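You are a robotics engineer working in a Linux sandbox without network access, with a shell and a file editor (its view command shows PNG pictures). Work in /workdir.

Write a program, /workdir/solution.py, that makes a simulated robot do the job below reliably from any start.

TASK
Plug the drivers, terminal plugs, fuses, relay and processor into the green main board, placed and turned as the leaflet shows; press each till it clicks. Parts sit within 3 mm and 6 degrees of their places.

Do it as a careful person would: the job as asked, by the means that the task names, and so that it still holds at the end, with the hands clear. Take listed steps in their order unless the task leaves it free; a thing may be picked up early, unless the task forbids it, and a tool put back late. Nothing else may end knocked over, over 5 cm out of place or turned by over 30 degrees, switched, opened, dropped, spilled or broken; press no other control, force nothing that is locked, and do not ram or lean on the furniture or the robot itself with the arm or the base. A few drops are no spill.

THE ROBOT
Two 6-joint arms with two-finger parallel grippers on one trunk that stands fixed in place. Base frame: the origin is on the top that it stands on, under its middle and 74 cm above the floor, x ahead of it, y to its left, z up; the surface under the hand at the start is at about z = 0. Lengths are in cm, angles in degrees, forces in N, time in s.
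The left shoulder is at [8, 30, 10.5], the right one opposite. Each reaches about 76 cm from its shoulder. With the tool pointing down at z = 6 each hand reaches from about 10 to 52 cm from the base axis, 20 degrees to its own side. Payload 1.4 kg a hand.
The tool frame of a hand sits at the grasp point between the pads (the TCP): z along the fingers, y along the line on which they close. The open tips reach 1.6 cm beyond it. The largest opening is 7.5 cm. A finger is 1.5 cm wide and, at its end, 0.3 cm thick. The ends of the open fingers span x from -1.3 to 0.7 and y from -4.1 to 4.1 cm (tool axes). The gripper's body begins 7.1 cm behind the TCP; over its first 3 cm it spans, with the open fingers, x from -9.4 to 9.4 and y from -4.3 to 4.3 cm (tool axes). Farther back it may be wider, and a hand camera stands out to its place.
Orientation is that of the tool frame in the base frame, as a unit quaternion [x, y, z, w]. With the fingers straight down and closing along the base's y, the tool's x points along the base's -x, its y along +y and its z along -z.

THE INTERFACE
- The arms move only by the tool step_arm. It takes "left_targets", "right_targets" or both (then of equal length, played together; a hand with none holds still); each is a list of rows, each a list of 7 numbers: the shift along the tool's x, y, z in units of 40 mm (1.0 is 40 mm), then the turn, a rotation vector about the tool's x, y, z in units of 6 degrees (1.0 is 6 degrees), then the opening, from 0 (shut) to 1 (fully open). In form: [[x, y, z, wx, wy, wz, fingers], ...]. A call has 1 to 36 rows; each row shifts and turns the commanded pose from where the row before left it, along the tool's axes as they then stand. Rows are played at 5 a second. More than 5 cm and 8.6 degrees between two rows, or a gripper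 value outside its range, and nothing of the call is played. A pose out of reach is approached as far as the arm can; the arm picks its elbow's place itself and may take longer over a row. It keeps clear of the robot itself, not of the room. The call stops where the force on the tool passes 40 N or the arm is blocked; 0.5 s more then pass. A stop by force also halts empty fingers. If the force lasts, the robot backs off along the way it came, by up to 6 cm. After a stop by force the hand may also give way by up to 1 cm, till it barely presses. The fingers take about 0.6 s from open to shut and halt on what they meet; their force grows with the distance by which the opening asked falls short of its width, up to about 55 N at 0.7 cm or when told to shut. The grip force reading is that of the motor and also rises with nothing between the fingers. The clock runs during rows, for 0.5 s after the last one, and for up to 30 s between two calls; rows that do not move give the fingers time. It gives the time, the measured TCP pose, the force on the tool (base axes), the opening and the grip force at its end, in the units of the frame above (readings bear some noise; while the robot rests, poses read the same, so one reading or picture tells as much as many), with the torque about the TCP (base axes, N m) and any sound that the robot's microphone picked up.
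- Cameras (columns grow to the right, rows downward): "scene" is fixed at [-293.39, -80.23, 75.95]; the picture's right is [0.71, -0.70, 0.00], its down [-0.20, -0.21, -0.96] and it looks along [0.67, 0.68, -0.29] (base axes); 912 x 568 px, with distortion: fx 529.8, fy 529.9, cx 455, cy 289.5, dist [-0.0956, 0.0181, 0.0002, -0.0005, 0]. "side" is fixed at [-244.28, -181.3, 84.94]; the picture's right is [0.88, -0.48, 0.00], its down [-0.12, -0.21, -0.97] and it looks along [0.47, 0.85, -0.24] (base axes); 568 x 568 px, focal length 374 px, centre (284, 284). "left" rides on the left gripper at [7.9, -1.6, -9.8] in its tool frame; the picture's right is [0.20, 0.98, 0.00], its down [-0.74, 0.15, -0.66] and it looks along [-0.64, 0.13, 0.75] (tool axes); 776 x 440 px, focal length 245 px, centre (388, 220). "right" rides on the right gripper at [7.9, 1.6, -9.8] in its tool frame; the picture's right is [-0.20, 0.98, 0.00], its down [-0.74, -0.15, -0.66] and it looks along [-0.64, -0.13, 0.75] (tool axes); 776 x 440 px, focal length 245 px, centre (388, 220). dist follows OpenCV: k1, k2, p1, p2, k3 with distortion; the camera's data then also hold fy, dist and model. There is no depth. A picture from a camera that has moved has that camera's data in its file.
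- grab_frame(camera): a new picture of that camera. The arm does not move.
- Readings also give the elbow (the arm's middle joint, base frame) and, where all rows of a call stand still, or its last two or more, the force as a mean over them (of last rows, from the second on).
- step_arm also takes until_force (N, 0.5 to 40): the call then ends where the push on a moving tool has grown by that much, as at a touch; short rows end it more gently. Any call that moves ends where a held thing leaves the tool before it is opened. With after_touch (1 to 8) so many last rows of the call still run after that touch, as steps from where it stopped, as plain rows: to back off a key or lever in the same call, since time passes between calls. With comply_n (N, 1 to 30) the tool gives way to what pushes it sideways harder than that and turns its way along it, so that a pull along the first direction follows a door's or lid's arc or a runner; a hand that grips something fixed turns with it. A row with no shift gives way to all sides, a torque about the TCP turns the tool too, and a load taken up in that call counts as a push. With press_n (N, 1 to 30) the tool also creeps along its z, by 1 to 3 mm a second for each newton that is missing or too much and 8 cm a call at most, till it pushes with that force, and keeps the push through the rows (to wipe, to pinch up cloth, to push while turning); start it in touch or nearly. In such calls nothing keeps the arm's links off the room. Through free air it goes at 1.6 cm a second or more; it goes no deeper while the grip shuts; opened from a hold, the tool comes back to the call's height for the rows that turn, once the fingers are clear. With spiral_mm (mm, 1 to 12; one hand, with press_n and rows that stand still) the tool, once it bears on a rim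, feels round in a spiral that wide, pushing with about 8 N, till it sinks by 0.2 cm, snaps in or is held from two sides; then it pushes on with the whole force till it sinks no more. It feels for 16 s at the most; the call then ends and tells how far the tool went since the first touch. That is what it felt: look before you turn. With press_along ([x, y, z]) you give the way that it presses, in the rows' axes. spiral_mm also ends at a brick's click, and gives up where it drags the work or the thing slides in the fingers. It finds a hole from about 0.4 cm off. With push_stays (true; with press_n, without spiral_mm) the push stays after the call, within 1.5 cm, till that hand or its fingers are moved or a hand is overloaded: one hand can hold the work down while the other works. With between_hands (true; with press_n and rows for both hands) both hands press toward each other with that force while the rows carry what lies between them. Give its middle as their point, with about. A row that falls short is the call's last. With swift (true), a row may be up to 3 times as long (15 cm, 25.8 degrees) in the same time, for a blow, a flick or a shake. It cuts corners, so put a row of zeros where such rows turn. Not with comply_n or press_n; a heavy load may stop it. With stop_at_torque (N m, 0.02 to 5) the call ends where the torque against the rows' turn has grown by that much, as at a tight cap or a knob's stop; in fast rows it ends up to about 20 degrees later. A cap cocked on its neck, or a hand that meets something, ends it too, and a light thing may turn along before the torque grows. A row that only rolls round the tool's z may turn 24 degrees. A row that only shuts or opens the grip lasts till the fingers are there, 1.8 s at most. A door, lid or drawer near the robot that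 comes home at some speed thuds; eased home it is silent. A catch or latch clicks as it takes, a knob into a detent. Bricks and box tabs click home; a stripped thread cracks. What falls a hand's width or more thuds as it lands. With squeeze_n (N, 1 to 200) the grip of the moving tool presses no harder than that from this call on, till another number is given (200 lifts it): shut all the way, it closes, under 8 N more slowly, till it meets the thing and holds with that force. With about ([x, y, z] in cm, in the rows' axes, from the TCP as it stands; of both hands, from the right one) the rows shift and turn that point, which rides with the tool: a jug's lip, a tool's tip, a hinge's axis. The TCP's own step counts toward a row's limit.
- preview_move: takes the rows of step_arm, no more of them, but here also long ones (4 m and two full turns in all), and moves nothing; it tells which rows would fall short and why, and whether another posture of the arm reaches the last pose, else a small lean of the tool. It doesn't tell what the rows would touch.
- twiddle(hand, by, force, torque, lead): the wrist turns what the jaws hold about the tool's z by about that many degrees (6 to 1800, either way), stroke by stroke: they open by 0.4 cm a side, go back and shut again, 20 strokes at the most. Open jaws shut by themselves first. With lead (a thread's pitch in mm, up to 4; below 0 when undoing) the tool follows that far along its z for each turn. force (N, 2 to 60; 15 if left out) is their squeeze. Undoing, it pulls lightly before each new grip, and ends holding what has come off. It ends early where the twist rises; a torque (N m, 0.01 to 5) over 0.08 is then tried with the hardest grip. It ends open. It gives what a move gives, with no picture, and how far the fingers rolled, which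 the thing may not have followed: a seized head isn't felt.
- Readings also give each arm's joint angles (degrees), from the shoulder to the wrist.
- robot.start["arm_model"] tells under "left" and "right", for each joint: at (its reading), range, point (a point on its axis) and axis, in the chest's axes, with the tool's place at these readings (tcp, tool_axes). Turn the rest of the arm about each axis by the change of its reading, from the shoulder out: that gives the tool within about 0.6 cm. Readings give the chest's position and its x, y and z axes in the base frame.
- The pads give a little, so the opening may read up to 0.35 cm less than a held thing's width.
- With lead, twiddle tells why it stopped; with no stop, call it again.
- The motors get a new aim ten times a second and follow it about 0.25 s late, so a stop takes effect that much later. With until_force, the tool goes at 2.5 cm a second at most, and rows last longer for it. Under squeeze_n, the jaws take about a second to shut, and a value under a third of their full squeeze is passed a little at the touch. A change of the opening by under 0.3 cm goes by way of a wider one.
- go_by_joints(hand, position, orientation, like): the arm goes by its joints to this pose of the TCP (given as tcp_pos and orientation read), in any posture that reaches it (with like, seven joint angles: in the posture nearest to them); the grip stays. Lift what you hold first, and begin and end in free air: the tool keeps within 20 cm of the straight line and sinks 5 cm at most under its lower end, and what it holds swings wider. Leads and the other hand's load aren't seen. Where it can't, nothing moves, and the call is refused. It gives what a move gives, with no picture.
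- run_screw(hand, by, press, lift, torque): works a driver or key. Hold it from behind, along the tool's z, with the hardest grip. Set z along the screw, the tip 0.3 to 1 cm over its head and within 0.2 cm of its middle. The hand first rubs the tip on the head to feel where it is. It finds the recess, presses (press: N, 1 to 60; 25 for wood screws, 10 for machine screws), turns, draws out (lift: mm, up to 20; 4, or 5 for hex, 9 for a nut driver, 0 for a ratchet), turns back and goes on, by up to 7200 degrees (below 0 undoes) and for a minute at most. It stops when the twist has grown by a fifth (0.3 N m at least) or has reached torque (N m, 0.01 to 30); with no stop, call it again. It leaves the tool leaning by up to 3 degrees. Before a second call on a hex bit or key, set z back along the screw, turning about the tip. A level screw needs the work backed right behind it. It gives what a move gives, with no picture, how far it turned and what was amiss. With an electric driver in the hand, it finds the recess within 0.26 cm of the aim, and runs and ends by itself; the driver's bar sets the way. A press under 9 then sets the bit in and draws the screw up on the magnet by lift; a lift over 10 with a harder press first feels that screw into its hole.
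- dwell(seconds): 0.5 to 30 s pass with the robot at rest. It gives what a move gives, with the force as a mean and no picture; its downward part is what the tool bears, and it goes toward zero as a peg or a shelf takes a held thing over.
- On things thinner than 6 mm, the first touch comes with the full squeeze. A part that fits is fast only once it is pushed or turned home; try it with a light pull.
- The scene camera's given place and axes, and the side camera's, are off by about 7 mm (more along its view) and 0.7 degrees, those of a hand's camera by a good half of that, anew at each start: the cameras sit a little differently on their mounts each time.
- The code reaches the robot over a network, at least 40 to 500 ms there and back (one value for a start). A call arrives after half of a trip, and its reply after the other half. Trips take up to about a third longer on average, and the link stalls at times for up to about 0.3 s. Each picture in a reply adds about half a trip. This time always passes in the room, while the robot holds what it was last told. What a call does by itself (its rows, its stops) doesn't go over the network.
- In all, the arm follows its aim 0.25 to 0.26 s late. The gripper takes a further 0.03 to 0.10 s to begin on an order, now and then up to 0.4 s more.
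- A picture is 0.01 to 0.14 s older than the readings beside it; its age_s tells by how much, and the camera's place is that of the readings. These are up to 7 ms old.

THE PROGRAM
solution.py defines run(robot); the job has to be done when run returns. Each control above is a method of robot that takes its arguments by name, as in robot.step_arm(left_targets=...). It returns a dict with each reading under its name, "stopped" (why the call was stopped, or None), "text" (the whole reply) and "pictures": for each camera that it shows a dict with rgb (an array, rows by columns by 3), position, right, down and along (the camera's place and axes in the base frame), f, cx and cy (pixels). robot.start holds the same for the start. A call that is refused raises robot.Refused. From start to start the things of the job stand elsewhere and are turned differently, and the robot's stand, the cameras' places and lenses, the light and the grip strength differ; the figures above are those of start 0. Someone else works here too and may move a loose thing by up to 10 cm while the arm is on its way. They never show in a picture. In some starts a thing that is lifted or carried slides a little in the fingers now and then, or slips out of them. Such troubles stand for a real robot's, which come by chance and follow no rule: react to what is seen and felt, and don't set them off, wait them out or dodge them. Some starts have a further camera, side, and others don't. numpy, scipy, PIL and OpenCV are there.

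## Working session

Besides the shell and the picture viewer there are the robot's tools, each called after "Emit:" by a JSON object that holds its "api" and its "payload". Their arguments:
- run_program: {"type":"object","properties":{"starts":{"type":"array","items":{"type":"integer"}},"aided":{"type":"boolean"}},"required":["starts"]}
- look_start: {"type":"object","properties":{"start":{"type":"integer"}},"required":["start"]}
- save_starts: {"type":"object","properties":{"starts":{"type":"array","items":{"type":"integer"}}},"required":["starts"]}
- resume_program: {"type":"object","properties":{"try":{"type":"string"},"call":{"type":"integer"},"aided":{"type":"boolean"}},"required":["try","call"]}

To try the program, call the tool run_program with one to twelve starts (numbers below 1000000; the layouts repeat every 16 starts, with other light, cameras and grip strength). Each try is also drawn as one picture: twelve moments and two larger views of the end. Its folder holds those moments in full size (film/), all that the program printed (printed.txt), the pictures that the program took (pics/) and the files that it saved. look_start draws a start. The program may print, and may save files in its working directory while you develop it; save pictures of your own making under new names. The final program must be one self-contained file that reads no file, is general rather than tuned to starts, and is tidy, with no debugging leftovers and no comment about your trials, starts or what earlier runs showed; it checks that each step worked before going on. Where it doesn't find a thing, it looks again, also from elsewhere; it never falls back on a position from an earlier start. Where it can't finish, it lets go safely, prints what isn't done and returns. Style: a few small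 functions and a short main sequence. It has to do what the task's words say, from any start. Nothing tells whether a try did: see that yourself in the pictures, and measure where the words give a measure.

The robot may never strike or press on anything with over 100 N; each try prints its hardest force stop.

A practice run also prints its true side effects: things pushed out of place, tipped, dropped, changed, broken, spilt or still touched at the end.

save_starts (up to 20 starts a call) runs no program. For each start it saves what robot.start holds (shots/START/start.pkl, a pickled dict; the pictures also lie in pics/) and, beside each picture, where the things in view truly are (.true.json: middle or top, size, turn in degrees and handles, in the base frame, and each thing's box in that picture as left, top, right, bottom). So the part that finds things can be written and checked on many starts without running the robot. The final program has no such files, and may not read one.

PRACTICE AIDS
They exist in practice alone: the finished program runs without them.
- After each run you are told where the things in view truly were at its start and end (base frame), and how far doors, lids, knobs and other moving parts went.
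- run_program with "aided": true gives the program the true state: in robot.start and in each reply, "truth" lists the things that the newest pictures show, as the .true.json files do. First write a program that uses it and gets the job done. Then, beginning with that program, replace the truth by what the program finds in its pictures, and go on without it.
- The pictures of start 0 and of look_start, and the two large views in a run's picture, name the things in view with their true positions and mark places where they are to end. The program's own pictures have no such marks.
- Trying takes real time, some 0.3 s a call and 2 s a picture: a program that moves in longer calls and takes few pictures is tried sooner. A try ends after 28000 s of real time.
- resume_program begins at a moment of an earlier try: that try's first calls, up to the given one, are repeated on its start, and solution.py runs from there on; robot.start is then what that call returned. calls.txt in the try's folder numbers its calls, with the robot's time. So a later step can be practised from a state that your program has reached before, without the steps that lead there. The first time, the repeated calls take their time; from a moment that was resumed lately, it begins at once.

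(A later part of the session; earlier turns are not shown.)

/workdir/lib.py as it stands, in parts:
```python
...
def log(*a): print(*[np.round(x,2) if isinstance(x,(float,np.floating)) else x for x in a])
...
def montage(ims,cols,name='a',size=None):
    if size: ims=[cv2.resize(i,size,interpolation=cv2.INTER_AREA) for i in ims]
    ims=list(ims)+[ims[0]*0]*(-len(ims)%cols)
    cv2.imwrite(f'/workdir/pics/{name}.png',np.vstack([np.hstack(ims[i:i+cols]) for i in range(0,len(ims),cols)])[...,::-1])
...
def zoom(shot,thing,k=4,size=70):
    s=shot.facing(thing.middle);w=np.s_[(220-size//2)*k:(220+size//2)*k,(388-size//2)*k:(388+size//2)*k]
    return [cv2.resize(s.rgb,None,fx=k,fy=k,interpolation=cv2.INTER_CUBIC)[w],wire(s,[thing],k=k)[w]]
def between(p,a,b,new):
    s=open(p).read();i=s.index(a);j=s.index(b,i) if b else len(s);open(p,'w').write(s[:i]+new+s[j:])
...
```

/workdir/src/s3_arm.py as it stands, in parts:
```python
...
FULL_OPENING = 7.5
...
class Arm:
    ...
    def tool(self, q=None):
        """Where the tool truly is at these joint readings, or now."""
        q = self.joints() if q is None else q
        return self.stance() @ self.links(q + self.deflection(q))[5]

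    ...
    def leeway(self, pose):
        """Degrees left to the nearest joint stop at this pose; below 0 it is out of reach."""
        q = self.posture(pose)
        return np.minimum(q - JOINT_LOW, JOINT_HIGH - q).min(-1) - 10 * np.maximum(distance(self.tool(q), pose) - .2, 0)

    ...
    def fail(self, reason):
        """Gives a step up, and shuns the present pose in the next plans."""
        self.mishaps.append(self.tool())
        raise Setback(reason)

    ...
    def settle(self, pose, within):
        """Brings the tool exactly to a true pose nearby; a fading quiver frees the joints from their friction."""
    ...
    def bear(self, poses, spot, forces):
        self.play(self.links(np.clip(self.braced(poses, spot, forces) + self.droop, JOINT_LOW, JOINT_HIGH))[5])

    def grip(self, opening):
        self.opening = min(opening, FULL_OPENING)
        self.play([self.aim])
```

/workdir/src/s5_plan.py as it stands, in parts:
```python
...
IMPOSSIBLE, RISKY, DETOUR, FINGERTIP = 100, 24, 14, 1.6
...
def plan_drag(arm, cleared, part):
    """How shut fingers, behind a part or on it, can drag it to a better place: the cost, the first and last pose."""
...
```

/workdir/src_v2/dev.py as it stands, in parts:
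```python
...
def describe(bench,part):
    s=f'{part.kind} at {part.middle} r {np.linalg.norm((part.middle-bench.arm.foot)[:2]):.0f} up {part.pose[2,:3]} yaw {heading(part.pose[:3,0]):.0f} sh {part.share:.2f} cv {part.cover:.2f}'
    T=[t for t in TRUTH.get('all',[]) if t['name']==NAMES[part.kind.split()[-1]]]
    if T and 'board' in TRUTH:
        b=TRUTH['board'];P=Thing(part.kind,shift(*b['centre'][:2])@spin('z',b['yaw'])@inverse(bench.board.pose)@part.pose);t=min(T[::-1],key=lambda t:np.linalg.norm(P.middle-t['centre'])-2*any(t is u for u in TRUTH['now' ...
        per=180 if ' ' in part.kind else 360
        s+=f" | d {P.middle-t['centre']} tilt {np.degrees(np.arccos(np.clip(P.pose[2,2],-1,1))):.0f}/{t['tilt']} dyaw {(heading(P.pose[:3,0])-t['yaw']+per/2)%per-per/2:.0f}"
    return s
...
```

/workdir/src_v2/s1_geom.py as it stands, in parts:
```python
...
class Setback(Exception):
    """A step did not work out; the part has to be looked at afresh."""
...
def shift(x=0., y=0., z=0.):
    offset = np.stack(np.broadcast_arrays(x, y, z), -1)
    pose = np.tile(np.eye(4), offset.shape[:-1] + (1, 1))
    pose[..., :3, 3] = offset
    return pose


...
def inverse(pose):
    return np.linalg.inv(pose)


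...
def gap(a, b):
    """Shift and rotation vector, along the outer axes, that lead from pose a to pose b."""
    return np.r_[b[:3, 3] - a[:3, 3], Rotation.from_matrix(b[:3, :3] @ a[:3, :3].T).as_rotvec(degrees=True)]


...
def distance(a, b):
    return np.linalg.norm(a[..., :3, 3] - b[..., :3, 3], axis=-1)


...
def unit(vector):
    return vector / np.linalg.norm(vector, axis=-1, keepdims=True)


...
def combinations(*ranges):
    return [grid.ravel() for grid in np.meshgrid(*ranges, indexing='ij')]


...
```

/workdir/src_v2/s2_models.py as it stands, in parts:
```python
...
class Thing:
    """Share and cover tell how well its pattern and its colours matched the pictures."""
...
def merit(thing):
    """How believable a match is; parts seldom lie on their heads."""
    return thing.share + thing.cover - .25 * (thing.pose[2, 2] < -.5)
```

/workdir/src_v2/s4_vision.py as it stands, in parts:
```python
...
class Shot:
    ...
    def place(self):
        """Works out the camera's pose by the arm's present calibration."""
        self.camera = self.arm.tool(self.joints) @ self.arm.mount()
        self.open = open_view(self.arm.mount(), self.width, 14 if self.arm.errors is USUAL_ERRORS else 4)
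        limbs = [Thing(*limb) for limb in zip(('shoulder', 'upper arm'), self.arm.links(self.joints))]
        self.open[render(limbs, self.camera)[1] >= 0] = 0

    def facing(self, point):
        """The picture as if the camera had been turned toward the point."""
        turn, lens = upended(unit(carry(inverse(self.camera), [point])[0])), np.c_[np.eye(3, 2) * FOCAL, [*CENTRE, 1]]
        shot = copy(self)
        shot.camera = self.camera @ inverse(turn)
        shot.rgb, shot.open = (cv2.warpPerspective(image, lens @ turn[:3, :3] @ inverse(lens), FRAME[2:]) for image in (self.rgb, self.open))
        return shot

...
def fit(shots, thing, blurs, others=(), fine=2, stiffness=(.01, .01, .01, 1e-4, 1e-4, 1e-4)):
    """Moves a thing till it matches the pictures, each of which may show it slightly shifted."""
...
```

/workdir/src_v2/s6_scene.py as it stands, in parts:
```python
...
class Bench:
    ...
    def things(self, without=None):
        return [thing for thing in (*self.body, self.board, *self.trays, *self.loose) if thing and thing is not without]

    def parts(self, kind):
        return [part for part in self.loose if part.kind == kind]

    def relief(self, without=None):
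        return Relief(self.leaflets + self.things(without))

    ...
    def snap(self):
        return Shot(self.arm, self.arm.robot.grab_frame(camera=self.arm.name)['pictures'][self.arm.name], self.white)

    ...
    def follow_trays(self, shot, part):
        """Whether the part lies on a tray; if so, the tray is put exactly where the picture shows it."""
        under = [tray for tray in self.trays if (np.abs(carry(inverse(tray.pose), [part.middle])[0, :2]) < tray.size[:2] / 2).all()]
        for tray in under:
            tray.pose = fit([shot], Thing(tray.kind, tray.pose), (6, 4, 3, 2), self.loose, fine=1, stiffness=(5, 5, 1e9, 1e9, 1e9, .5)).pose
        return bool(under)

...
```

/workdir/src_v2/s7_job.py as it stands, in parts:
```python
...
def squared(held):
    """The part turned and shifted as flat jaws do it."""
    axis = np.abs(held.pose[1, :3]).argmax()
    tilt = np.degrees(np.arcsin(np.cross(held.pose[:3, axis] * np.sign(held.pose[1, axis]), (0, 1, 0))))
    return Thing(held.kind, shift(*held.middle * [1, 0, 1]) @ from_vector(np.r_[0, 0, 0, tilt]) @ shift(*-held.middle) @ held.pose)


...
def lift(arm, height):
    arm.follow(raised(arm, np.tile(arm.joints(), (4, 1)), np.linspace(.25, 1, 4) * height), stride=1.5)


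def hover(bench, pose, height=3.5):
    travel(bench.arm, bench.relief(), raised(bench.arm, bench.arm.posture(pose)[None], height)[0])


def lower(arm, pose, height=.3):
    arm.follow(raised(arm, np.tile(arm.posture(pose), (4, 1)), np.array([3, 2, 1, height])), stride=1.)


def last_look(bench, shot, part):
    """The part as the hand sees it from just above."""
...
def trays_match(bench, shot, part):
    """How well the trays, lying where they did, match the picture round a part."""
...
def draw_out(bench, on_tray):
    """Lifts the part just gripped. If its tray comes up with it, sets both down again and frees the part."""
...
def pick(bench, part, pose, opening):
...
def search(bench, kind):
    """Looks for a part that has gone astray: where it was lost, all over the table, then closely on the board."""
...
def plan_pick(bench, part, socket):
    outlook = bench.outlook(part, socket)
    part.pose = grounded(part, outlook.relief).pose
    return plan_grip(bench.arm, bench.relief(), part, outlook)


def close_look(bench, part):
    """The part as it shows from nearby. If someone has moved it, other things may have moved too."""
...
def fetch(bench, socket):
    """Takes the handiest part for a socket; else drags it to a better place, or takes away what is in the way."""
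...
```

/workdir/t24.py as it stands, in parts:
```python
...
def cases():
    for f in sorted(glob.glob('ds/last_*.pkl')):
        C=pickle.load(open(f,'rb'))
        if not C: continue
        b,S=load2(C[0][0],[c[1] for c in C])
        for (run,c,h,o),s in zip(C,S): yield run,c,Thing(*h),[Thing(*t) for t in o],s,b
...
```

```bash
cd /workdir && cat src/s4*.py; cat t24.py; cat lib.py
```

```text
# ---------------------------------------------------------------- pictures

FOCAL, CENTRE, FRAME = 244.6, np.array([387.5, 219.5]), (0, 0, 776, 440)


def camera_pose(picture):
    pose = shift(*picture['position'])
    pose[:3, :3] = Rotation.from_matrix(np.transpose([picture[axis] for axis in ('right', 'down', 'along')])).as_matrix()
    return pose


def project(points):
    return points[..., :2] / np.maximum(points[..., 2:], .3) * FOCAL + CENTRE


def sample(image, pixels):
    """The image's values at these places, and zero outside it."""
    u, v = np.moveaxis(np.rint(pixels).astype(int), -1, 0)
    inside = (u >= 0) & (v >= 0) & (u < image.shape[1]) & (v < image.shape[0])
    return (image[v * inside, u * inside].T * inside.T).T


def blur(image, sigma):
    return cv2.GaussianBlur(image, (0, 0), sigma)


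def grow(image, radius):
    return cv2.dilate(image, cv2.getStructuringElement(cv2.MORPH_ELLIPSE, (2 * radius + 1, 2 * radius + 1)))


def open_view(mount, width, margin):
    """One where the hand's camera looks past the hand, else zero."""
    hidden = np.zeros(FRAME[:1:-1], np.uint8)
    pieces = [finger[i:i + 2].reshape(-1, 3) for finger in finger_points(width) for i in range(len(FINGER) - 1)]
    for piece in (*pieces, list(product((-9.6, 1.1), (-4.7, 4.7), (-7, -12)))):
        cv2.fillConvexPoly(hidden, cv2.convexHull(np.int32(project(carry(inverse(mount), piece)).round())), 1)
    return 1 - grow(hidden, margin)


@cache
def palette(white):
    """For each paint and each colour code, how well the colour suits the paint, from zero to one."""
    colours = np.float32(np.stack(combinations(*[np.arange(1.5, 256, 4)] * 3), -1) / white)
    hue, saturation, brightness = cv2.cvtColor(colours[None], cv2.COLOR_RGB2HSV)[0].T

    def within(values, low, high, soft):
        return np.clip(1 + np.minimum(values - low, high - values) / soft, 0, 1)

    return np.array([within((hue + 35) % 360 - 35, h0, h1, 9) * within(saturation, s0, s1, .13)
                     * within(brightness, v0, v1, .05 + .25 * brightness) for h0, h1, s0, s1, v0, v1 in PAINTS.values()])


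class Shot:
    """A picture of a hand's camera."""

    def __init__(self, arm, picture, white=None):
        self.arm, self.rgb, self.width = arm, picture['rgb'], arm.width()
        self.joints = arm.solve(camera_pose(picture) @ inverse(arm.given_mount))
        self.place()
        self.white = white or table_grey([self])

    def place(self):
        """Works out the camera's pose by the arm's present calibration."""
        self.camera = self.arm.tool(self.joints) @ self.arm.mount()
        self.open = open_view(self.arm.mount(), self.width, 14 if self.arm.errors is USUAL_ERRORS else 4)
        limbs = [Thing(*limb) for limb in zip(('shoulder', 'upper arm'), self.arm.links(self.joints))]
        self.open[render(limbs, self.camera)[1] >= 0] = 0

    def facing(self, point):
        """The picture as if the camera had been turned toward the point."""
        turn, lens = upended(unit(carry(inverse(self.camera), [point])[0])), np.c_[np.eye(3, 2) * FOCAL, [*CENTRE, 1]]
        shot = copy(self)
        shot.camera = self.camera @ inverse(turn)
        shot.rgb, shot.open = (cv2.warpPerspective(image, lens @ turn[:3, :3] @ inverse(lens), FRAME[2:]) for image in (self.rgb, self.open))
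        return shot

    def pixels(self, points):
        return project(carry(inverse(self.camera), points))

    def codes(self, window=FRAME):
        return np.int32(crop(self.rgb, window) >> 2) @ np.int32([4096, 64, 1])

    def likeness(self, paint):
        return palette(self.white)[PAINT[paint]][self.codes()]

    def window(self, thing, margin):
        pixels = self.pixels(thing.corners).reshape(-1, 2)
        size = np.array(FRAME[2:])
        return (*np.int32(np.clip(pixels.min(0) - margin, 0, size - 8)), *np.int32(np.clip(pixels.max(0) + margin, 8, size)))


def table_grey(shots):
    """The commonest pale colour straight below the camera."""
    spread = np.stack(combinations(np.arange(-20, 20), np.arange(-20, 20), [0]), -1)
    colours = np.float32(np.vstack([sample(shot.rgb * shot.open[..., None], shot.pixels(spread + shot.camera[:3, 3] * [1, 1, 0]))
                                    for shot in shots]))
    pale = colours[(np.ptp(colours, axis=1) < .3 * colours.mean(1)) & (colours.mean(1) > 60)]
    return tuple(np.median(pale, 0)) if len(pale) > 20 else (150., 150., 150.)


def sharpness(camera, view, points):
    """How well a camera shows each of these points on the table; zero where it does not."""
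    local = carry(inverse(camera), points)
    return sample(view, project(local)) * (40 * camera[..., 2, 3, None] / (local ** 2).sum(-1)) ** 2


def sharpest(shots, points, count):
    """The shots that show these points best."""
    ranked = sorted(((np.sqrt(sharpness(shot.camera, shot.open, points)).mean(), shot) for shot in shots), key=lambda pair: -pair[0])
    return [shot for value, shot in ranked[:count] if value > .3 * ranked[0][0]]


def crop(image, window):
    return image[window[1]:window[3], window[0]:window[2]]


# ---------------------------------------------------------------- comparing pictures with the boxes

def render(things, camera, window=FRAME, fine=1):
    """For each pixel, or each of fine x fine parts of it: the depth, and the face (3 x paint + axis, or -1)."""
    u, v = (np.float32((np.arange(window[i] * fine, window[i + 2] * fine) + .5) / fine - .5 - CENTRE[i]) / FOCAL
            for i in (0, 1))
    depth, face = np.full((len(v), len(u)), np.inf, np.float32), np.full((len(v), len(u)), -1, np.int16)
    for thing in things:
        pose = inverse(camera) @ thing.pose
        axes, eye = np.float32(pose[:3, :3, None, None]), inverse(pose)[:3, 3]
        slope = 1 / (axes[0] * u + (axes[1] * v[:, None] + axes[2]) + 1e-12)
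        pixels = np.maximum((project(carry(pose, corners(thing.boxes))) - window[:2] + .5) * fine, 0).astype(int)
        for block, (u0, v0), (u1, v1) in zip(thing.boxes, pixels.min(1), pixels.max(1) + 1):
            area = np.s_[..., v0:v1, u0:u1]
            low, high = (np.float32(side - eye)[:, None, None] * slope[area] for side in (block[:3], block[3:6]))
            entry = np.minimum(low, high)
            near = entry.max(0)
            hit = (near <= np.maximum(low, high).min(0)) & (near < depth[area]) & (near > 0)
            np.copyto(depth[area], near, where=hit)
            np.copyto(face[area], np.where(entry[2] == near, np.int16(2), entry[1] == near) + np.int16(3 * block[6]), where=hit)
    return depth, face


def smooth(image, weight, sigma):
    return blur(image * weight[..., None], sigma) / (blur(weight, sigma)[..., None] + 1e-6)


def imitate(seen, usable, face, fine):
    """Paints the faces in the colours that they have in the picture, before what surrounds them there."""
    def shrink(image):
        return cv2.resize(image, usable.shape[::-1], interpolation=cv2.INTER_AREA)

    cover = shrink(np.float32(face >= 0))
    ground = (1 - cover)[..., None] * smooth(seen, (1 - grow(np.ceil(cover), 2)) * usable, 2.5)
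    faces = face[fine // 2::fine, fine // 2::fine]
    inside = (faces >= 0) & (usable > 0)
    colours = np.zeros((3 * len(PAINTS) + 1, 3), np.float32)
    counts = np.bincount(faces[inside], minlength=len(colours))[:, None]
    for _ in range(3):
        rest = (seen - blur(shrink(colours[face]) + ground, .75))[inside]
        colours += np.stack([np.bincount(faces[inside], channel, len(colours)) for channel in rest.T], 1) / (counts + 1)
    return blur(shrink(colours[face]) + ground, .75)


def accounted(shot, faces, window=FRAME, slack=4):
    """For each pixel, how well these faces and the table account for its colour."""
    paints, codes = np.where(faces < 0, PAINT['table'], faces // 3), shot.codes(window)
    return np.max([palette(shot.white)[paint][codes] * grow(np.uint8(paints == paint), slack) for paint in np.unique(paints)], 0, initial=slack / 16)


def compare(shot, thing, others, sigma, fine):
    """The normal equations for the nudge that makes the thing's edges meet those in the picture, the share of
    the pattern there that the thing explains, and the area of colour that it alone accounts for."""
    window = shot.window(thing, 8)
    seen = crop(shot.rgb, window) / np.float32(shot.white)
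    depth, face = render([thing], shot.camera, window, fine)
    depth, paints = -grow(-depth[fine // 2::fine, fine // 2::fine], 3), face[fine // 2::fine, fine // 2::fine] // 3
    behind, backdrop = render(others, shot.camera, window)
    hidden = -grow(-behind, 2) < depth - .7
    usable = np.float32(crop(shot.open, window) * ~(hidden & (depth < 1e3)))
    weight = usable * (depth < 1e3) * (depth > 6)
    drawn, seen = (smooth(image, weight, sigma) - smooth(image, weight, 3 * sigma + 2)
                   for image in (imitate(seen, usable, face, fine), seen))
    contrast = grow((drawn ** 2).sum(2), 2)
    edges = (weight > 0) & (contrast > .001)
    if edges.sum() < 30:
        return np.zeros((6, 7)), 0., 0.
    ray = np.c_[(np.argwhere(edges)[:, ::-1] + window[:2] - CENTRE) / FOCAL, np.ones(edges.sum())]
    across, down = (cv2.Sobel(drawn, -1, *order, scale=FOCAL / 8)[edges] for order in ((1, 0), (0, 1)))
    slope = np.stack([across, down, -across * ray[:, :1] - down * ray[:, 1:2]], 2) / depth[edges][:, None, None]
    slope = -slope @ shot.camera[:3, :3].T
    lever = carry(shot.camera, ray * depth[edges][:, None]) - thing.pose[:3, 3]
    rest = (seen - drawn)[edges]
    rows = np.concatenate([slope, np.radians(np.cross(lever[:, None], slope)), rest[..., None]], 2)
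    misfit = (rest ** 2).sum(1)
    rows = (rows / np.sqrt(1 + misfit / (3 * np.median(misfit) + contrast[edges] / 4))[:, None, None]).reshape(-1, 7)
    gain = (accounted(shot, 3 * paints, window, 1) - accounted(shot, backdrop, window)) * usable
    area = gain[paints >= 0] @ depth[paints >= 0] ** 3 / FOCAL ** 2 / distance(shot.camera, thing.pose)
    return rows[:, :6].T @ rows, 1 - misfit.sum() / (seen[edges] ** 2).sum(), area


def fit(shots, thing, blurs, others=(), fine=2, stiffness=(.01, .01, .01, 1e-4, 1e-4, 1e-4)):
    """Moves a thing till it matches the pictures, each of which may show it slightly shifted."""
    start, slips = thing.pose, np.zeros((len(shots), 6)) + thing.slips
    tie = np.eye(6) * (15 if len(shots) > 1 else 1e7)
    for sigma in blurs:
        equations, shares, areas = map(np.array, zip(*(
            compare(shot, replace(thing, pose=nudge(thing.pose, slip)), others, sigma, fine) for shot, slip in zip(shots, slips))))
        equations[..., 6:] += equations[..., :6] @ slips[..., None]
        give = np.linalg.solve(equations[..., :6] + tie, equations)
        total = (tie @ give).sum(0)
        step = np.linalg.solve(total[:, :6] + np.diag(stiffness), total[:, 6] + stiffness * gap(thing.pose, start))
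        slips = give @ np.r_[-step, 1]
        thing = Thing(thing.kind, nudge(thing.pose, step), shares.mean(), areas.mean() / thing.size.prod() ** (2 / 3), slips, thing.boxes)
    return thing


# ---------------------------------------------------------------- finding the large things

CHART = np.stack(np.meshgrid(np.arange(-20, 100, .5), np.arange(-100, 100, .5), [0.], indexing='ij'), -1)[:, :, 0]


def locate(shots, marks, step=4, shun=None):
    """The level pose at which the marks (paint, point, weight) best lie on their paints, and how well they do."""
    charts = {}
    for paint in {paint for paint, _, _ in marks}:
        images = [(shot.likeness(paint) - .4) * shot.open for shot in shots]
        for z in {point[2] for name, point, _ in marks if name == paint}:
            pixels = [shot.pixels(CHART + [0, 0, z]) for shot in shots]
            charts[paint, z] = blur(sum(map(sample, images, pixels)) / np.float32(
                .5 + sum(sample(shot.open, at) for shot, at in zip(shots, pixels))), 1)
    best = (-np.inf, None)
    for yaw in range(0, 360, step):
        score = sum(weight * np.roll(charts[paint, point[2]], np.int32(np.rint(-2 * carry(spin('z', yaw), [point])[0, :2])), (0, 1))
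                    for paint, point, weight in marks) / sum(abs(weight) for _, _, weight in marks)
        if shun is not None:
            score[np.linalg.norm(CHART - shun[:3, 3], axis=-1) < 15] = -1
        if score.max() > best[0]:
            best = score.max(), shift(*CHART.reshape(-1, 3)[score.argmax()]) @ spin('z', yaw)
    return best[::-1]


BOARD_MARKS = [*((kind.split()[0], (x + dx, y + dy, 1.8), 2) for kind, x, y in SOCKETS if 'driver' in kind
                 for dx, dy in product((-1, 1), (-1.3, 1.3))),
               *((kind.split()[0], (x, y + dy, 1.8), 2) for kind, x, y in SOCKETS if 'fuse' in kind for dy in (-.6, .6)),
               *(('pcb', (x, y, 1.8), 1) for x in np.linspace(-13.2, 13.2, 7) for y in (-6.7, .4, 4.3, 6.7)),
               *(('pcb', (x, y, 1.8), -1) for x, y in [*product((-11, -4, 4, 11), (-8.5, 8.5)), *product((-15, 15), (-5, 0, 5))])]
BOARD_POINTS = np.array([point for _, point, _ in BOARD_MARKS])
TRAY_MARKS = [*(('teal', (x, y, 1), 1) for x in (-6.7, 0, 6.7) for y in (-11.7, -5.5, 0, 5.5, 11.7)),
              *(('teal', (x, y, 1), -1) for x, y in [*product((-8.3, 8.3), (-11, -4, 4, 11)), *product((-6, 0, 6), (-13.3, 13.3))])]
# Dark pictures, pale pictures and bare paper on the leaflet, by the way up its leaning sheet.
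LEAFLET_PRINT = {25.3: 'o  ....   .....  ....  o', 21.3: 'o  ##### . ooo . oooo  o', 17.5: 'o  ..... ...     ....  o',
                 13.0: 'o  ooooo . ooooooooooo o', 9.0: 'o    ..........        o', 5.0: 'o ooooo . #####  ##### o'}
LEAFLET_MARKS = [(paint, (2 * column - 23, .454 * up - 9.5, .891 * up), weight)
                 for up, row in LEAFLET_PRINT.items() for column, sign in enumerate(row)
                 for paint, weight in {'#': [('slate', 4)], 'o': [('paper', -1), ('slate', -.5)],
                                       '.': [('paper', 1), ('slate', -1)], ' ': []}[sign]]


# ---------------------------------------------------------------- finding the parts

def hints(shots, things, kind):
    """A chart of where the colour of this kind shows in a small patch that nothing known accounts for."""
    paint = dict(plug='green', relay='black', processor='purple').get(kind, kind.split()[0])
    points, sums = CHART + [0, 0, 1.4], np.zeros(CHART.shape)
    for shot in shots:
        usual = accounted(shot, render(things, shot.camera)[1])
        layers = np.dstack([np.maximum(shot.likeness(paint) - usual, 0), 1 - usual, np.ones_like(usual)])
        sums += sample(blur(layers, 2), shot.pixels(points)) * np.sqrt(sharpness(shot.camera, shot.open, points))[..., None]
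    own, strange = np.moveaxis(sums[..., :2] / (sums[..., 2:] + .3), 2, 0)
    return (blur(own, 2.5) - blur(own, 7)) * (1 - blur(strange, 8)) * (4 if kind == 'processor' else 1)


@cache
def rests(kind, rock=6.5):
    """The directions of a part that point up when it rests on a level surface and may be rocked by that angle."""
    hull = ConvexHull(corners(MODELS[kind][np.ptp(corners(MODELS[kind]), axis=1).prod(1) > .1]).reshape(-1, 3))
    ups = unit(np.unique(-hull.equations[:, :3].round(3) + 0, axis=0))
    rocked = spin('z', np.arange(0, 360, 45)[:, None, None]) @ upended(ups)
    heights = -carry(spin('x', np.array([[0], [2 * rock]])) @ rocked, hull.points - body_middle(kind))[..., 2].min(-1)
    return ups[(heights[:, 1] > heights[:, 0]).all(0)]


def sketches(kind, poses, rays):
    """The face (or -1) that each ray meets, for a part in each of many poses before the camera."""
    back = np.float32(inverse(poses))
    eye, slope = back[:, :3, 3].T[..., None], 1 / (np.moveaxis(back[:, :3, :3], 1, 0) @ np.float32(rays.T) + 1e-9)
    depth, faces = np.full(slope.shape[1:], np.inf, np.float32), np.full(slope.shape[1:], -1, np.int8)
    for block in np.float32(MODELS[kind]):
        low, high = (block[:3, None, None] - eye) * slope, (block[3:6, None, None] - eye) * slope
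        entry = np.minimum(low, high)
        near = entry.max(0)
        hit = (near <= np.maximum(low, high).min(0)) & (near < depth)
        np.copyto(depth, near, where=hit)
        np.copyto(faces, np.where(entry[2] == near, np.int8(2), entry[1] == near) + np.int8(3 * block[6]), where=hit)
    return faces


def resemblance(shot, things, kind, point, turns, places):
    """How well a part's colours and edges suit a picture that faces the point, for each turn and place."""
    cell = np.linalg.norm(Thing(kind, None).size) / 26 / np.linalg.norm(point - shot.camera[:3, 3])
    rays = np.stack(np.meshgrid(*[np.arange(-29, 30) * cell] * 2, [1], indexing='ij'), -1)[:, :, 0]
    faces = sketches(kind, inverse(shot.camera) @ shift(*point) @ turns, rays[15:-15, 15:-15].reshape(-1, 3)).reshape(-1, 29, 29)
    colours, codes, usual, visible = (sample(image, project(rays)) for image in (
        np.log(blur(shot.rgb, .8) + 25.), shot.codes(), accounted(shot, render(things, shot.camera)[1]), shot.open))
    layers = [(faces // 3 == paint, palette(shot.white)[paint][codes] - usual) for paint in np.unique(np.int8(MODELS[kind][:, 6]))]
    for step in ((0, 1), (1, 0), (1, 1), (1, -1)):
        contrast = np.minimum(np.abs(colours - np.roll(colours, step, (0, 1))).max(2) / .25, 1)
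        layers.append((faces != np.roll(faces, step, (1, 2)), .4 * (contrast - .4)))
    exact = sum(np.float32(sketch.reshape(-1, 841)) @ sliding_window_view(np.float32(image * visible), (29, 29)).reshape(-1, 841).T
                for sketch, image in layers).reshape(-1, 31, 31)
    u, v = np.int32(np.clip((shot.pixels(places) - CENTRE) / FOCAL / cell + 15.5, 0, 30)).T
    return (exact + 2 * maximum_filter(exact, (1, 3, 3)) + 2 * maximum_filter(exact, (1, 5, 5)))[:, u, v]


def guesses(shots, things, kind, point, count):
    """The few poses near a point, among all turns, in which a part best resembles the pictures."""
    steps = np.arange(60)
    ups = np.vstack([rests(kind), (spin('z', 137.5 * steps) @ spin('y', np.degrees(np.arccos(1 - (steps + .5) / 30))))[:, :3, 2]])
    turns = (spin('z', np.arange(0, 360, 15)[:, None]) @ upended(ups) @ shift(*-Thing(kind, np.eye(4)).middle)).reshape(-1, 4, 4)
    places = point + np.stack(combinations(*[np.arange(-1.8, 1.9, .2)] * 2, np.arange(-1.2, 1.5, .2)), -1)
    score = sum(resemblance(shot, things, kind, point, turns, places) for shot in shots)
    best, where = score.max(1), score.argmax(1)
    for _ in range(count):
        turn = best.argmax()
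        yield Thing(kind, shift(*places[where[turn]]) @ turns[turn])
        best[np.min([angle_between(turns, turns[turn] @ spin('z', half)) for half in (0, 180)], 0) < 25] = -np.inf


def likenesses(kind):
    """The turns of a part about its upright that little but its marks tell apart."""
    return spin('z', np.arange(0, 360, dict(plug=180, processor=180, relay=90).get(kind, 360)))


def tongue_edges(shots, part):
    """How crisply the outline of a part's tongue shows."""
    steps, length = 0, 20
    for shot, slip in zip(shots, part.slips):
        window, shown = shot.window(part, 10), replace(part, pose=nudge(part.pose, slip))
        body, whole = (np.float32(render([replace(shown, boxes=part.boxes[:n])], shot.camera, window)[1] >= 0) for n in (1, 2))
        image = np.log(crop(shot.rgb, window) + np.float32(20))
        outward = np.gradient(blur(whole, 1)) * ((1 - grow(body, 4)) * crop(shot.open, window))
        steps += np.abs((np.gradient(blur(image, .8) - blur(image, 2.5), axis=(0, 1)) * outward[..., None]).sum(0)).max(2).sum()
        length += np.linalg.norm(outward, axis=0).sum()
    return steps / length


def recognise(shots, things, kind, point):
    """The part of this kind that best matches the pictures near a point."""
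    shots = [shot.facing(point) for shot in shots]
    parts = sorted((fit(shots, guess, (4, 3, 2, 2, 1.5, 1), things) for guess in guesses(shots, things, kind, point, 7)), key=merit)
    for count, blurs in ((3, (2, 1.5, 1, 1, .7)), (1, (.7, .7))):
        parts = sorted((fit(shots, replace(part, pose=part.pose @ turn), blurs, things)
                        for part in parts[-count:] for turn in likenesses(kind)), key=merit)
    if 'fuse' not in kind:
        return parts[-1]
    flipped = replace(parts[-1], pose=parts[-1].pose @ shift(*2 * body_middle(kind)) @ spin('x', 180))
    return max(parts[-1], fit(shots, flipped, (1, .7, .7), things), key=lambda part: (
        merit(part) + 20 * tongue_edges(shots, part) - (part.pose[2, 2] < -.5) - 2 * (part.pose[2, 3] < -.4)))
from lib import *
def cases():
    for f in sorted(glob.glob('ds/last_*.pkl')):
        C=pickle.load(open(f,'rb'))
        if not C: continue
        b,S=load2(C[0][0],[c[1] for c in C])
        for (run,c,h,o),s in zip(C,S): yield run,c,Thing(*h),[Thing(*t) for t in o],s,b
if __name__=='__main__':
  ims=[]
  for run,c,p,o,s,b in cases():
    v=[s.facing(p.middle)];f=lambda pose,st:fit(v,Thing(p.kind,pose),(4,3,2,1.5,1,1,.7),o,stiffness=st)
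    old=f(p.pose,(1,1,30,.5,.5,.02));ray=unit(p.middle-s.camera[:3,3])
    new=max((f(shift(*d)@p.pose,(8,8,20,.5,.5,.02)) for d in np.array([(0,0),(.5,0),(-.5,0),(0,.5),(0,-.5)])@v[0].camera[:3,:2].T),key=merit)
    print(run[4:],c,p.kind.split()[-1][:4],f'{p.share:.2f} el {ray[2]:.1f}',old.middle-p.middle,f'{old.share:.2f} {old.cover:.2f}',new.middle-p.middle,f'{new.share:.2f} {new.cover:.2f}')
    if old.share<.5: z=zoom(s,new,2,84)[1][::-1,::-1].copy();cv2.putText(z,f'{run[4:]}:{c} {new.share:.2f}',(2,12),0,.45,(0,255,255),1);ims.append(z)
  montage(ims,8)
import glob,pickle,time,sys,json,re,os
exec(compile(''.join(open(f).read() for f in sorted(glob.glob('/workdir/src/s[0-9]_*.py'))),'/workdir/solution.py','exec'))
_d=open('/workdir/src/dev.py').read();TRUTH={};exec(_d[_d.index('NAMES='):_d.index('class Recorder')])
np.set_printoptions(precision=2,suppress=True,linewidth=200)
from types import SimpleNamespace as NS
def log(*a): print(*[np.round(x,2) if isinstance(x,(float,np.floating)) else x for x in a])
def mkarm(name,s=0): return Arm(NS(start=pickle.load(open(f'/workdir/shots/{s}/start.pkl','rb'))),name)
def sub(p,a,b):
    s=open(p).read();assert s.count(a)==1,(p,a,s.count(a));open(p,'w').write(s.replace(a,b))
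def load(run):
    """arm, shots (with .truth, .call, .tag)"""
    d=glob.glob(f'/workdir/runs/{run}')[0];st,R=pickle.load(open(d+'/rec.pkl','rb'))
    G=[(i+1,r) for i,(n,k,r) in enumerate(R) if n=='grab_frame'];h=list(G[-1][1]['pictures'])[0]
    arm=Arm(NS(start=st),h);F=[f for f in sorted(glob.glob(d+'/pics/*.png'),key=lambda f:int(f.split('/')[-1].split('_')[0])) if '/000_' not in f];S=[]
    tags=dict(pickle.load(open(d+'/tags.pkl','rb'))[1]) if os.path.exists(d+'/tags.pkl') else {}
    if os.path.exists(d+'/errors.npy'): arm.errors=np.load(d+'/errors.npy')
    for (i,r),f in zip(G,F):
        arm.reply=next((c for n,k,c in R[i-1::-1] if h+'_grip_width' in c),st)
        s=Shot(arm,dict(r['pictures'][h],rgb=cv2.imread(f)[...,::-1].copy()),(150,150,150));s.truth=r.get('truth');s.call=i;s.tag=tags.get(i);s.file=f;S.append(s)
    w=table_grey(S[:5])
    for s in S: s.white=w
    return arm,S
RUNS=['008_start1']+[f'010_start{s}' for s in(0,4,6,7,12,13)]
def wire(shot,things,col=(255,255,0),k=1,im=None):
    im=cv2.resize(shot.rgb,None,fx=k,fy=k,interpolation=cv2.INTER_CUBIC) if im is None else im
    f=render(things,shot.camera,FRAME,k)[1];e=(f!=np.roll(f,1,0))|(f!=np.roll(f,1,1));im[e]=col;return im
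def montage(ims,cols,name='a',size=None):
    if size: ims=[cv2.resize(i,size,interpolation=cv2.INTER_AREA) for i in ims]
    ims=list(ims)+[ims[0]*0]*(-len(ims)%cols)
    cv2.imwrite(f'/workdir/pics/{name}.png',np.vstack([np.hstack(ims[i:i+cols]) for i in range(0,len(ims),cols)])[...,::-1])
def state(run,call):
    d=pickle.loads(pickle.load(open(f'/workdir/runs/{run}/states.pkl','rb'))[call]);return d
def load2(run,calls):
    """bench at the last checkpoint before the calls, and those shots"""
    run=run.replace('_','_start');D=f'/workdir/runs/{run}';st,R=pickle.load(open(D+'/rec.pkl','rb'));S=pickle.load(open(D+'/states.pkl','rb'))
    src=open(D+'/solution.py').read();base=int(src.split('\nBASE=')[1].split()[0]) if src.count('\nBASE=')>1 else 0
    exec(_d[_d.index('def restore'):_d.index("BASE=globals")].replace('lookouts(a);',''),globals())
    b,_=restore(NS(start=st),S[max([k for k in S if k<=max(calls)] or [min(S)])]);arm=b.arm;h=arm.name;reply=arm.reply
    G=[i+1 for i,(n,k,r) in enumerate(R) if n=='grab_frame'];F=[f for f in sorted(glob.glob(D+'/pics/*.png'),key=lambda f:int(f.split('/')[-1].split('_')[0])) if '/000_' not in f][-len(G):];out=[]
    for c in calls:
        j=np.abs(np.array(G)+base-c).argmin();i=G[j];arm.reply=next((c for n,k,c in R[i-1::-1] if h+'_grip_width' in c),st)
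        s=Shot(arm,dict(R[i-1][2]['pictures'][h],rgb=cv2.imread(F[j])[...,::-1].copy()),b.white);s.truth=R[i-1][2].get('truth');s.call=i+base;out.append(s)
    arm.reply=reply;return b,out
def zoom(shot,thing,k=4,size=70):
    s=shot.facing(thing.middle);w=np.s_[(220-size//2)*k:(220+size//2)*k,(388-size//2)*k:(388+size//2)*k]
    return [cv2.resize(s.rgb,None,fx=k,fy=k,interpolation=cv2.INTER_CUBIC)[w],wire(s,[thing],k=k)[w]]
def between(p,a,b,new):
    s=open(p).read();i=s.index(a);j=s.index(b,i) if b else len(s);open(p,'w').write(s[:i]+new+s[j:])
def commanded(run,call):
    """arm, the poses that this call commanded (assuming aim=reading after cut calls), and the reply"""
    run=run.replace('_','_start');st,R=pickle.load(open(f'/workdir/runs/{run}/rec.pkl','rb'));h=[k for n,k,r in R if n=='grab_frame'][0]['camera'];arm=Arm(NS(start=st),h);aim=arm.aim
    for i,(n,k,r) in enumerate(R[:call]):
        if 'refused' in r or n in('grab_frame','preview_move'): continue
        P=[aim];arm.reply=r
        if n=='go_by_joints' and k['hand']==h: aim=shift(*k['position']);aim[:3,:3]=Rotation.from_quat(k['orientation']).as_matrix()
        for row in k.get(h+'_targets',[]): aim=aim@from_vector(np.array(row[:6])*[4,4,4,6,6,6]);P.append(aim)
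        if r['stopped'] or 'out of reach' in r['text']: aim=arm.reading()
    return arm,np.array(P),r
```

```bash
cd /workdir && export OMP_NUM_THREADS=1 && grep -n "def merit" -A3 src/*.py && cat > t25.py <<'E'
from t24 import *
ims=[]
for run,c,p,o,s,b in cases():
    t=time.time()
    v=[s.facing(p.middle)];f=lambda pose,bl=(4,3,2,1.5,1,1,.7),st=(8,8,20,.5,.5,.02):fit(v,Thing(p.kind,pose),bl,o,stiffness=st)
    ray=unit(p.middle-s.camera[:3,3])
    D=np.array([(x,y) for x in (-.7,0,.7) for y in(-1.2,-.6,0,.6,1.2)])@v[0].camera[:3,:2].T
    F=sorted((f(shift(*d)@p.pose,(4,3,2,1.5)) for d in D),key=lambda q:merit(q)-.05*np.linalg.norm(q.middle-p.middle))
    new=f(F[-1].pose,(2,1.5,1,1,.7))
    print(run[4:],c,p.kind.split()[-1][:4],f'{p.share:.2f} {p.cover:.2f} el {ray[2]:.1f}',new.middle-p.middle,f'{new.share:.2f} {new.cover:.2f} {time.time()-t:.1f}s')
    if new.share<.5 or np.linalg.norm(new.middle-p.middle)>.5: z=zoom(s,new,2,84)[1][::-1,::-1].copy();cv2.putText(z,f'{run[4:]}:{c} {new.share:.2f}',(2,12),0,.45,(0,255,255),1);ims.append(z)
montage(ims,8)
E
python3 t25.py
```

```text
src/s2_models.py:134:def merit(thing):
src/s2_models.py-135-    """How believable a match is; parts seldom lie on their heads."""
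src/s2_models.py-136-    return thing.share + thing.cover - .25 * (thing.pose[2, 2] < -.5)
0 149 plug 0.92 0.00 el -1.0 [-0.7  -0.56 -0.19] 0.42 -0.56 0.7s
0 468 driv 0.59 0.00 el -0.4 [ 0.25 -0.17 -0.09] 0.69 0.47 0.7s
0 565 driv 0.62 0.00 el -0.4 [0.2  0.25 0.02] 0.89 0.58 0.7s
0 577 driv 0.63 0.00 el -0.3 [ 0.37  0.38 -0.18] 0.51 0.35 0.7s
0 589 driv 0.78 0.00 el -0.3 [ 0.13 -0.02  0.07] 0.94 0.55 0.7s
0 627 driv 0.62 0.00 el -0.4 [ 0.26 -0.3  -0.03] 0.89 0.61 0.7s
0 954 fuse 0.74 0.00 el -0.3 [-0.11  0.22  0.03] 0.44 0.57 0.6s
1 228 driv 0.68 0.00 el -0.6 [ 0.09 -0.16 -0.04] 0.59 0.62 0.8s
1 277 driv 0.58 0.00 el -0.5 [ 0.31  0.29 -0.09] 0.76 0.46 0.7s
1 406 driv 0.54 0.00 el -1.0 [ 0.05 -0.1  -0.05] 0.33 0.01 0.7s
10 282 driv 0.60 0.00 el -0.3 [ 0.67 -0.55  0.33] 0.43 0.31 0.7s
10 296 driv 0.63 0.00 el -0.3 [0.04 0.53 0.96] 0.90 -0.15 0.7s
10 310 driv 0.65 0.00 el -0.3 [ 0.57  0.09 -0.02] 0.35 0.33 0.7s
10 332 driv 0.64 0.00 el -0.4 [ 0.75 -0.01  0.66] 0.29 0.24 0.7s
10 356 driv 0.76 0.00 el -0.3 [0.27 0.3  0.24] 0.77 0.34 0.7s
10 385 driv 0.63 0.00 el -0.3 [0.23 0.14 0.47] 0.51 0.40 0.7s
10 643 fuse 0.45 0.00 el -0.3 [-0.14  0.35 -0.62] -0.26 -0.04 0.6s
10 872 fuse 0.60 0.00 el -0.7 [-0.39 -0.15 -0.56] 0.68 0.94 0.6s
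10 912 fuse 0.61 0.00 el -0.4 [-1.04  0.89  0.14] -0.18 -0.58 0.6s
12 163 plug 0.92 0.00 el -0.3 [ 0.77  0.43 -0.11] 0.95 0.41 0.7s
12 209 plug 0.91 0.00 el -0.4 [ 0.33  0.24 -0.21] 0.91 0.59 0.7s
12 658 rela 0.84 0.00 el -0.5 [ 0.59 -0.15 -0.03] 0.92 0.59 0.7s
12 704 proc 0.81 0.00 el -0.9 [-0.06 -0.07  0.41] 0.35 0.28 0.9s
12 858 driv 0.76 0.00 el -0.9 [ 0.18 -0.14 -0.03] 0.71 0.52 0.7s
14 88 plug 0.93 0.00 el -0.4 [ 0.12  0.07 -0.07] 0.96 0.51 0.7s
14 197 plug 0.95 0.00 el -0.3 [ 0.13  0.01 -0.  ] 0.95 0.47 0.6s
6 371 driv 0.78 0.00 el -1.0 [ 0.04 -0.04  0.14] 0.44 0.62 0.7s
6 398 driv 0.64 0.00 el -0.7 [-0.03  0.03  0.06] 0.09 0.57 0.7s
6 436 driv 0.56 0.00 el -0.7 [0.05 0.05 0.02] 0.31 0.60 0.7s
7 262 driv 0.32 0.00 el -0.3 [ 0.31 -0.13 -0.07] 0.31 0.36 0.8s
7 414 fuse 0.84 0.00 el -0.5 [ 0.02 -0.58  0.04] 0.16 -0.66 0.6s
7 474 fuse 0.72 0.00 el -0.3 [ 0.5  -0.03  0.08] 0.88 0.59 0.6s
7 505 fuse 0.89 0.00 el -0.4 [ 0.53 -0.12  0.14] 0.88 0.67 0.6s
```

View /workdir/pics/a.png

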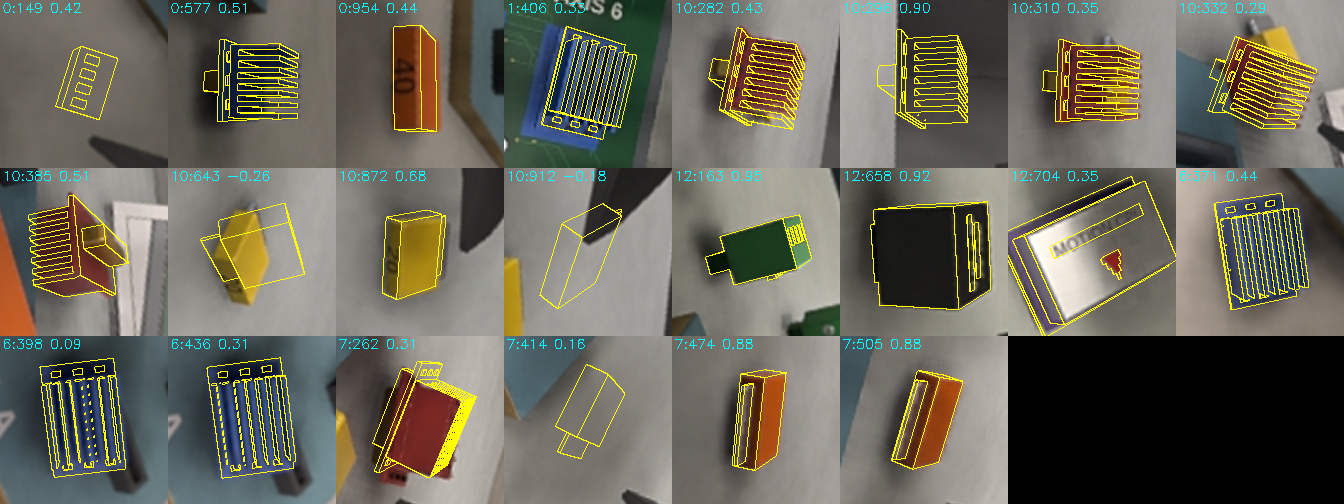

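```bash
cd /workdir && export OMP_NUM_THREADS=1 && cat > ed.py <<'E'
from lib import *
p='src/s7_job.py'
between(p,'def last_look','def trays_match','''def last_look(bench, shot, part):
    """The part as the hand sees it from just above; None if it is not there."""
    def match(pose, blurs):
        return fit([view], Thing(part.kind, pose), blurs, bench.things(part), stiffness=(8, 8, 20, .5, .5, .02))

    view = shot.facing(part.middle)
    offsets = np.stack(combinations((-.7, 0, .7), (-1.2, -.6, 0, .6, 1.2)), 1) @ view.camera[:3, :2].T
    rough = max((match(shift(*offset) @ part.pose, (4, 3, 2, 1.5)) for offset in offsets),
                key=lambda seen: merit(seen) - distance(seen.pose, part.pose) / 20)
    seen = match(rough.pose, (2, 1.5, 1, 1, .7))
    log('last look', gap(part.pose, seen.pose), describe(bench, seen))
    return seen if seen.cover > -.08 and seen.share + seen.cover > .3 else None


''')
between(p,'def pick(','def search','''def pick(bench, part, pose, opening):
    arm = bench.arm
    arm.opening = opening
    hover(bench, pose)
    shot = bench.snap()
    seen = last_look(bench, shot, part)
    if not seen:
        bench.lost_at = part.middle
        arm.fail('the part is no longer where it was')
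    on_tray = bench.follow_trays(shot, seen)
    pose = shift(*(seen.middle - part.middle)) @ pose
    if arm.leeway(pose) < -2:
        arm.fail('the part is just out of reach')
    lower(arm, pose)
    arm.settle(pose, .15)
    log('at grip', gap(pose, arm.tool()))
    if distance(pose, arm.tool()) > .7:
        arm.fail('something is in the way of the fingers')
    arm.held = squared(Thing(part.kind, inverse(arm.tool()) @ seen.pose))
    bench.loose.remove(part)
    arm.grip(0)
    draw_out(bench, on_tray and trays_match(bench, shot, seen) > .55)


def drag(bench, part, start, way, force):
    arm = bench.arm
    arm.opening = 0
    hover(bench, start)
    start = shift(*((last_look(bench, bench.snap(), part) or part).middle - part.middle)) @ start
    lower(arm, start)
    arm.settle(shift(z=.3) @ start, 1)
    strokes = np.r_[0, 0, 0, np.linspace(0, 1, 12)]
    arm.bear(shift(*np.outer(way, strokes)) @ start, start[:3, 3], np.minimum(np.arange(len(strokes)), force))
    log('dragged', gap(start, arm.tool()))
    lift(arm, 4)
    arm.mishaps.append(start)
    part.pose, part.share = shift(*way / 2) @ part.pose, 0


''')
between(p,'def fetch(','def let_go','''def fetch(bench, socket):
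    """Takes the handiest part for a socket; else takes away what is in the way, or drags it to a better place."""
    bench.arm.opening = FULL_OPENING
    search(bench, socket[0])
    part = close_look(bench, min(bench.parts(socket[0]), key=lambda part: plan_pick(bench, part, socket)[0]))
    _, risk, *grip = plan_pick(bench, part, socket)
    if risk < RISKY:
        return pick(bench, part, *grip)
    cost, start, way, force = plan_drag(bench.arm, bench.relief(part), part)
    options = [(risk + 20, pick, part, *grip), (cost, drag, part, start, way, force)]
    for other in bench.loose:
        apart = np.linalg.norm(other.middle - part.middle - way / 4)
        if other is not part and apart < 12:
            _, risk, *grip = plan_pick(bench, other, socket)
            options.append((-apart if apart < 6 and risk < RISKY else 80 + risk / 3 + apart, pick, other, *grip))
    cost, action, *plan = min(options, key=lambda option: option[0])
    if cost > IMPOSSIBLE + 20:
        bench.arm.mishaps = []
        raise Setback('the fingers cannot get at the part')
    return action(bench, *plan)


''')
E
echo; sed -n 1,136p src/s2_models.py | sed -n 95,136p; cat exp/self2.py | head -30; cat build.py
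```

```text
    'plug': plug(), 'red driver': driver('red'), 'blue driver': driver('blue'), 'yellow fuse': fuse('yellow'),
    'orange fuse': fuse('orange'), 'relay': relay(), 'processor': processor(), 'main board': main_board(),
    'tray A': tray([(1.2, 3.2)] * 6 + [(3, .8)] * 2), 'tray B': tray([(2.5, 1.3)] * 6 + [(4.4, 1.2), (2.4, 1.6)]),
    'leaflet': leaflet(), 'idle arm': box('slate', 14, 0, 44, 16, 0, 45),
    'shoulder': box('slate', 0, 0, 9, 9, -10.5, 4), 'upper arm': box('slate', 0, 0, 8, 10, -4, 31),
    'trunk': box('slate', 0, 0, 8, 8, 0, 16) + box('slate', 0, 0, 11, 11, 0, 1) + box('slate', 5, 30, 11, 22, 0, 1) + box('slate', 5, -30, 11, 22, 0, 1),
}.items()}


@dataclass(eq=False)
class Thing:
    """Share and cover tell how well its pattern and its colours matched the pictures."""
    kind: str
    pose: np.ndarray
    share: float = 0.
    cover: float = 0.
    slips: np.ndarray = 0.
    boxes: np.ndarray = None

    def __post_init__(self):
        self.boxes = MODELS[self.kind] if self.boxes is None else self.boxes

    @property
    def size(self):
        return self.boxes[:, 3:6].max(0) - self.boxes[:, :3].min(0, initial=0)

    @property
    def middle(self):
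        return carry(self.pose, [(0, 0, self.size[2] / 2)])[0]

    @property
    def corners(self):
        return carry(self.pose, corners(self.boxes))


def body_middle(kind):
    return np.array([0, 0, (TONGUE + MODELS[kind][:, 5].max()) / 2])


def merit(thing):
    """How believable a match is; parts seldom lie on their heads."""
    return thing.share + thing.cover - .25 * (thing.pose[2, 2] < -.5)

LIMIT=700
def post(a,q):
    F=a.links(q);p=np.concatenate([*a.outline(F[5],5.),carry(F[2],[(x,0,6) for x in range(0,25,3)])],-2);return np.linalg.norm(p[...,:2],axis=-1).min(-1),p[...,2].min(-1)
def run(robot):
    A=[Arm(robot,n) for n in('left','right')];out=[]
    while time.time()-T0<420:
        rows={};PP={}
        for n,a in enumerate(A):
            near=(len(out)+n)%2
            while True:
                t=spin('z',CHANCE.uniform(0,360));R=t@spin('y',60*CHANCE.uniform()**.6)@inverse(t)@spin('z',CHANCE.uniform(0,360))@DOWN
                if near:
                    way=spin('z',-a.side*CHANCE.uniform(-60,90))[:3,0];pose=shift(*a.foot[:2],CHANCE.uniform(5,22))@shift(*np.outer(way,np.arange(35,0,-.3)))@R
                    q=a.solve(pose);room=a.elbow_room(q,7.5)-7.5
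                else:
                    way=spin('z',a.side*CHANCE.uniform(-50,100))[:3,0];pose=shift(z=1+26*CHANCE.uniform()**2)@shift(*np.outer(way,np.arange(35,0,-.3)))@R
                    q=a.solve(pose);room=post(a,q)[0]-11
                ok=((q>JOINT_LOW+1)&(q<JOINT_HIGH-1)).all(1);i=np.argmax(room<0)
                if i and i+30<len(q) and ok[i:i+24].all() and post(a,q[i])[1]>-1: break
            P=[a.aim,shift(10,0,3)@pose[i],*pose[i:i+30],shift(*way*4)@pose[i]];w=CHANCE.uniform(0,1);PP[a.name]=(pose[i:i+30],w*7.5)
            rows[a.name+'_targets']=[np.r_[gap(np.eye(4),inverse(s)@e)/[4,4,4,6,6,6],w].tolist() for s,e in zip(P,P[1:])]
        try: out.append((PP,robot.robot.preview_move(**rows)['text']))
        except robot.Refused as e: out.append((PP,'REFUSED '+str(e)))
    pickle.dump(out,open('prev.pkl','wb'));print(len(out))
#!/usr/bin/env python3
"""build.py [final | exp/file.py ... | RUN:CALL]: dev builds append the recording harness; RUN:CALL embeds a checkpoint as STATE"""
import sys,glob,pickle
a=sys.argv[1:]
s=''.join(open(f).read() for f in sorted(glob.glob('/workdir/src/s[0-9]_*.py')))
def piece(f):
    if ':' not in f: return open(f).read()
    run,call=f.split(':');return f"\nBASE={call}\nSTATE={pickle.load(open(f'/workdir/runs/{run}/states.pkl','rb'))[int(call)]!r}\n"
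if a==['final']: s=''.join(l for l in s.splitlines(True) if not l.lstrip().startswith('log('))
else: s+='\n'+''.join(map(piece,a))+open('/workdir/src/dev.py').read()
open('/workdir/solution.py','w').write(s);compile(s,'solution.py','exec');print(len(s.splitlines()),'lines')
```

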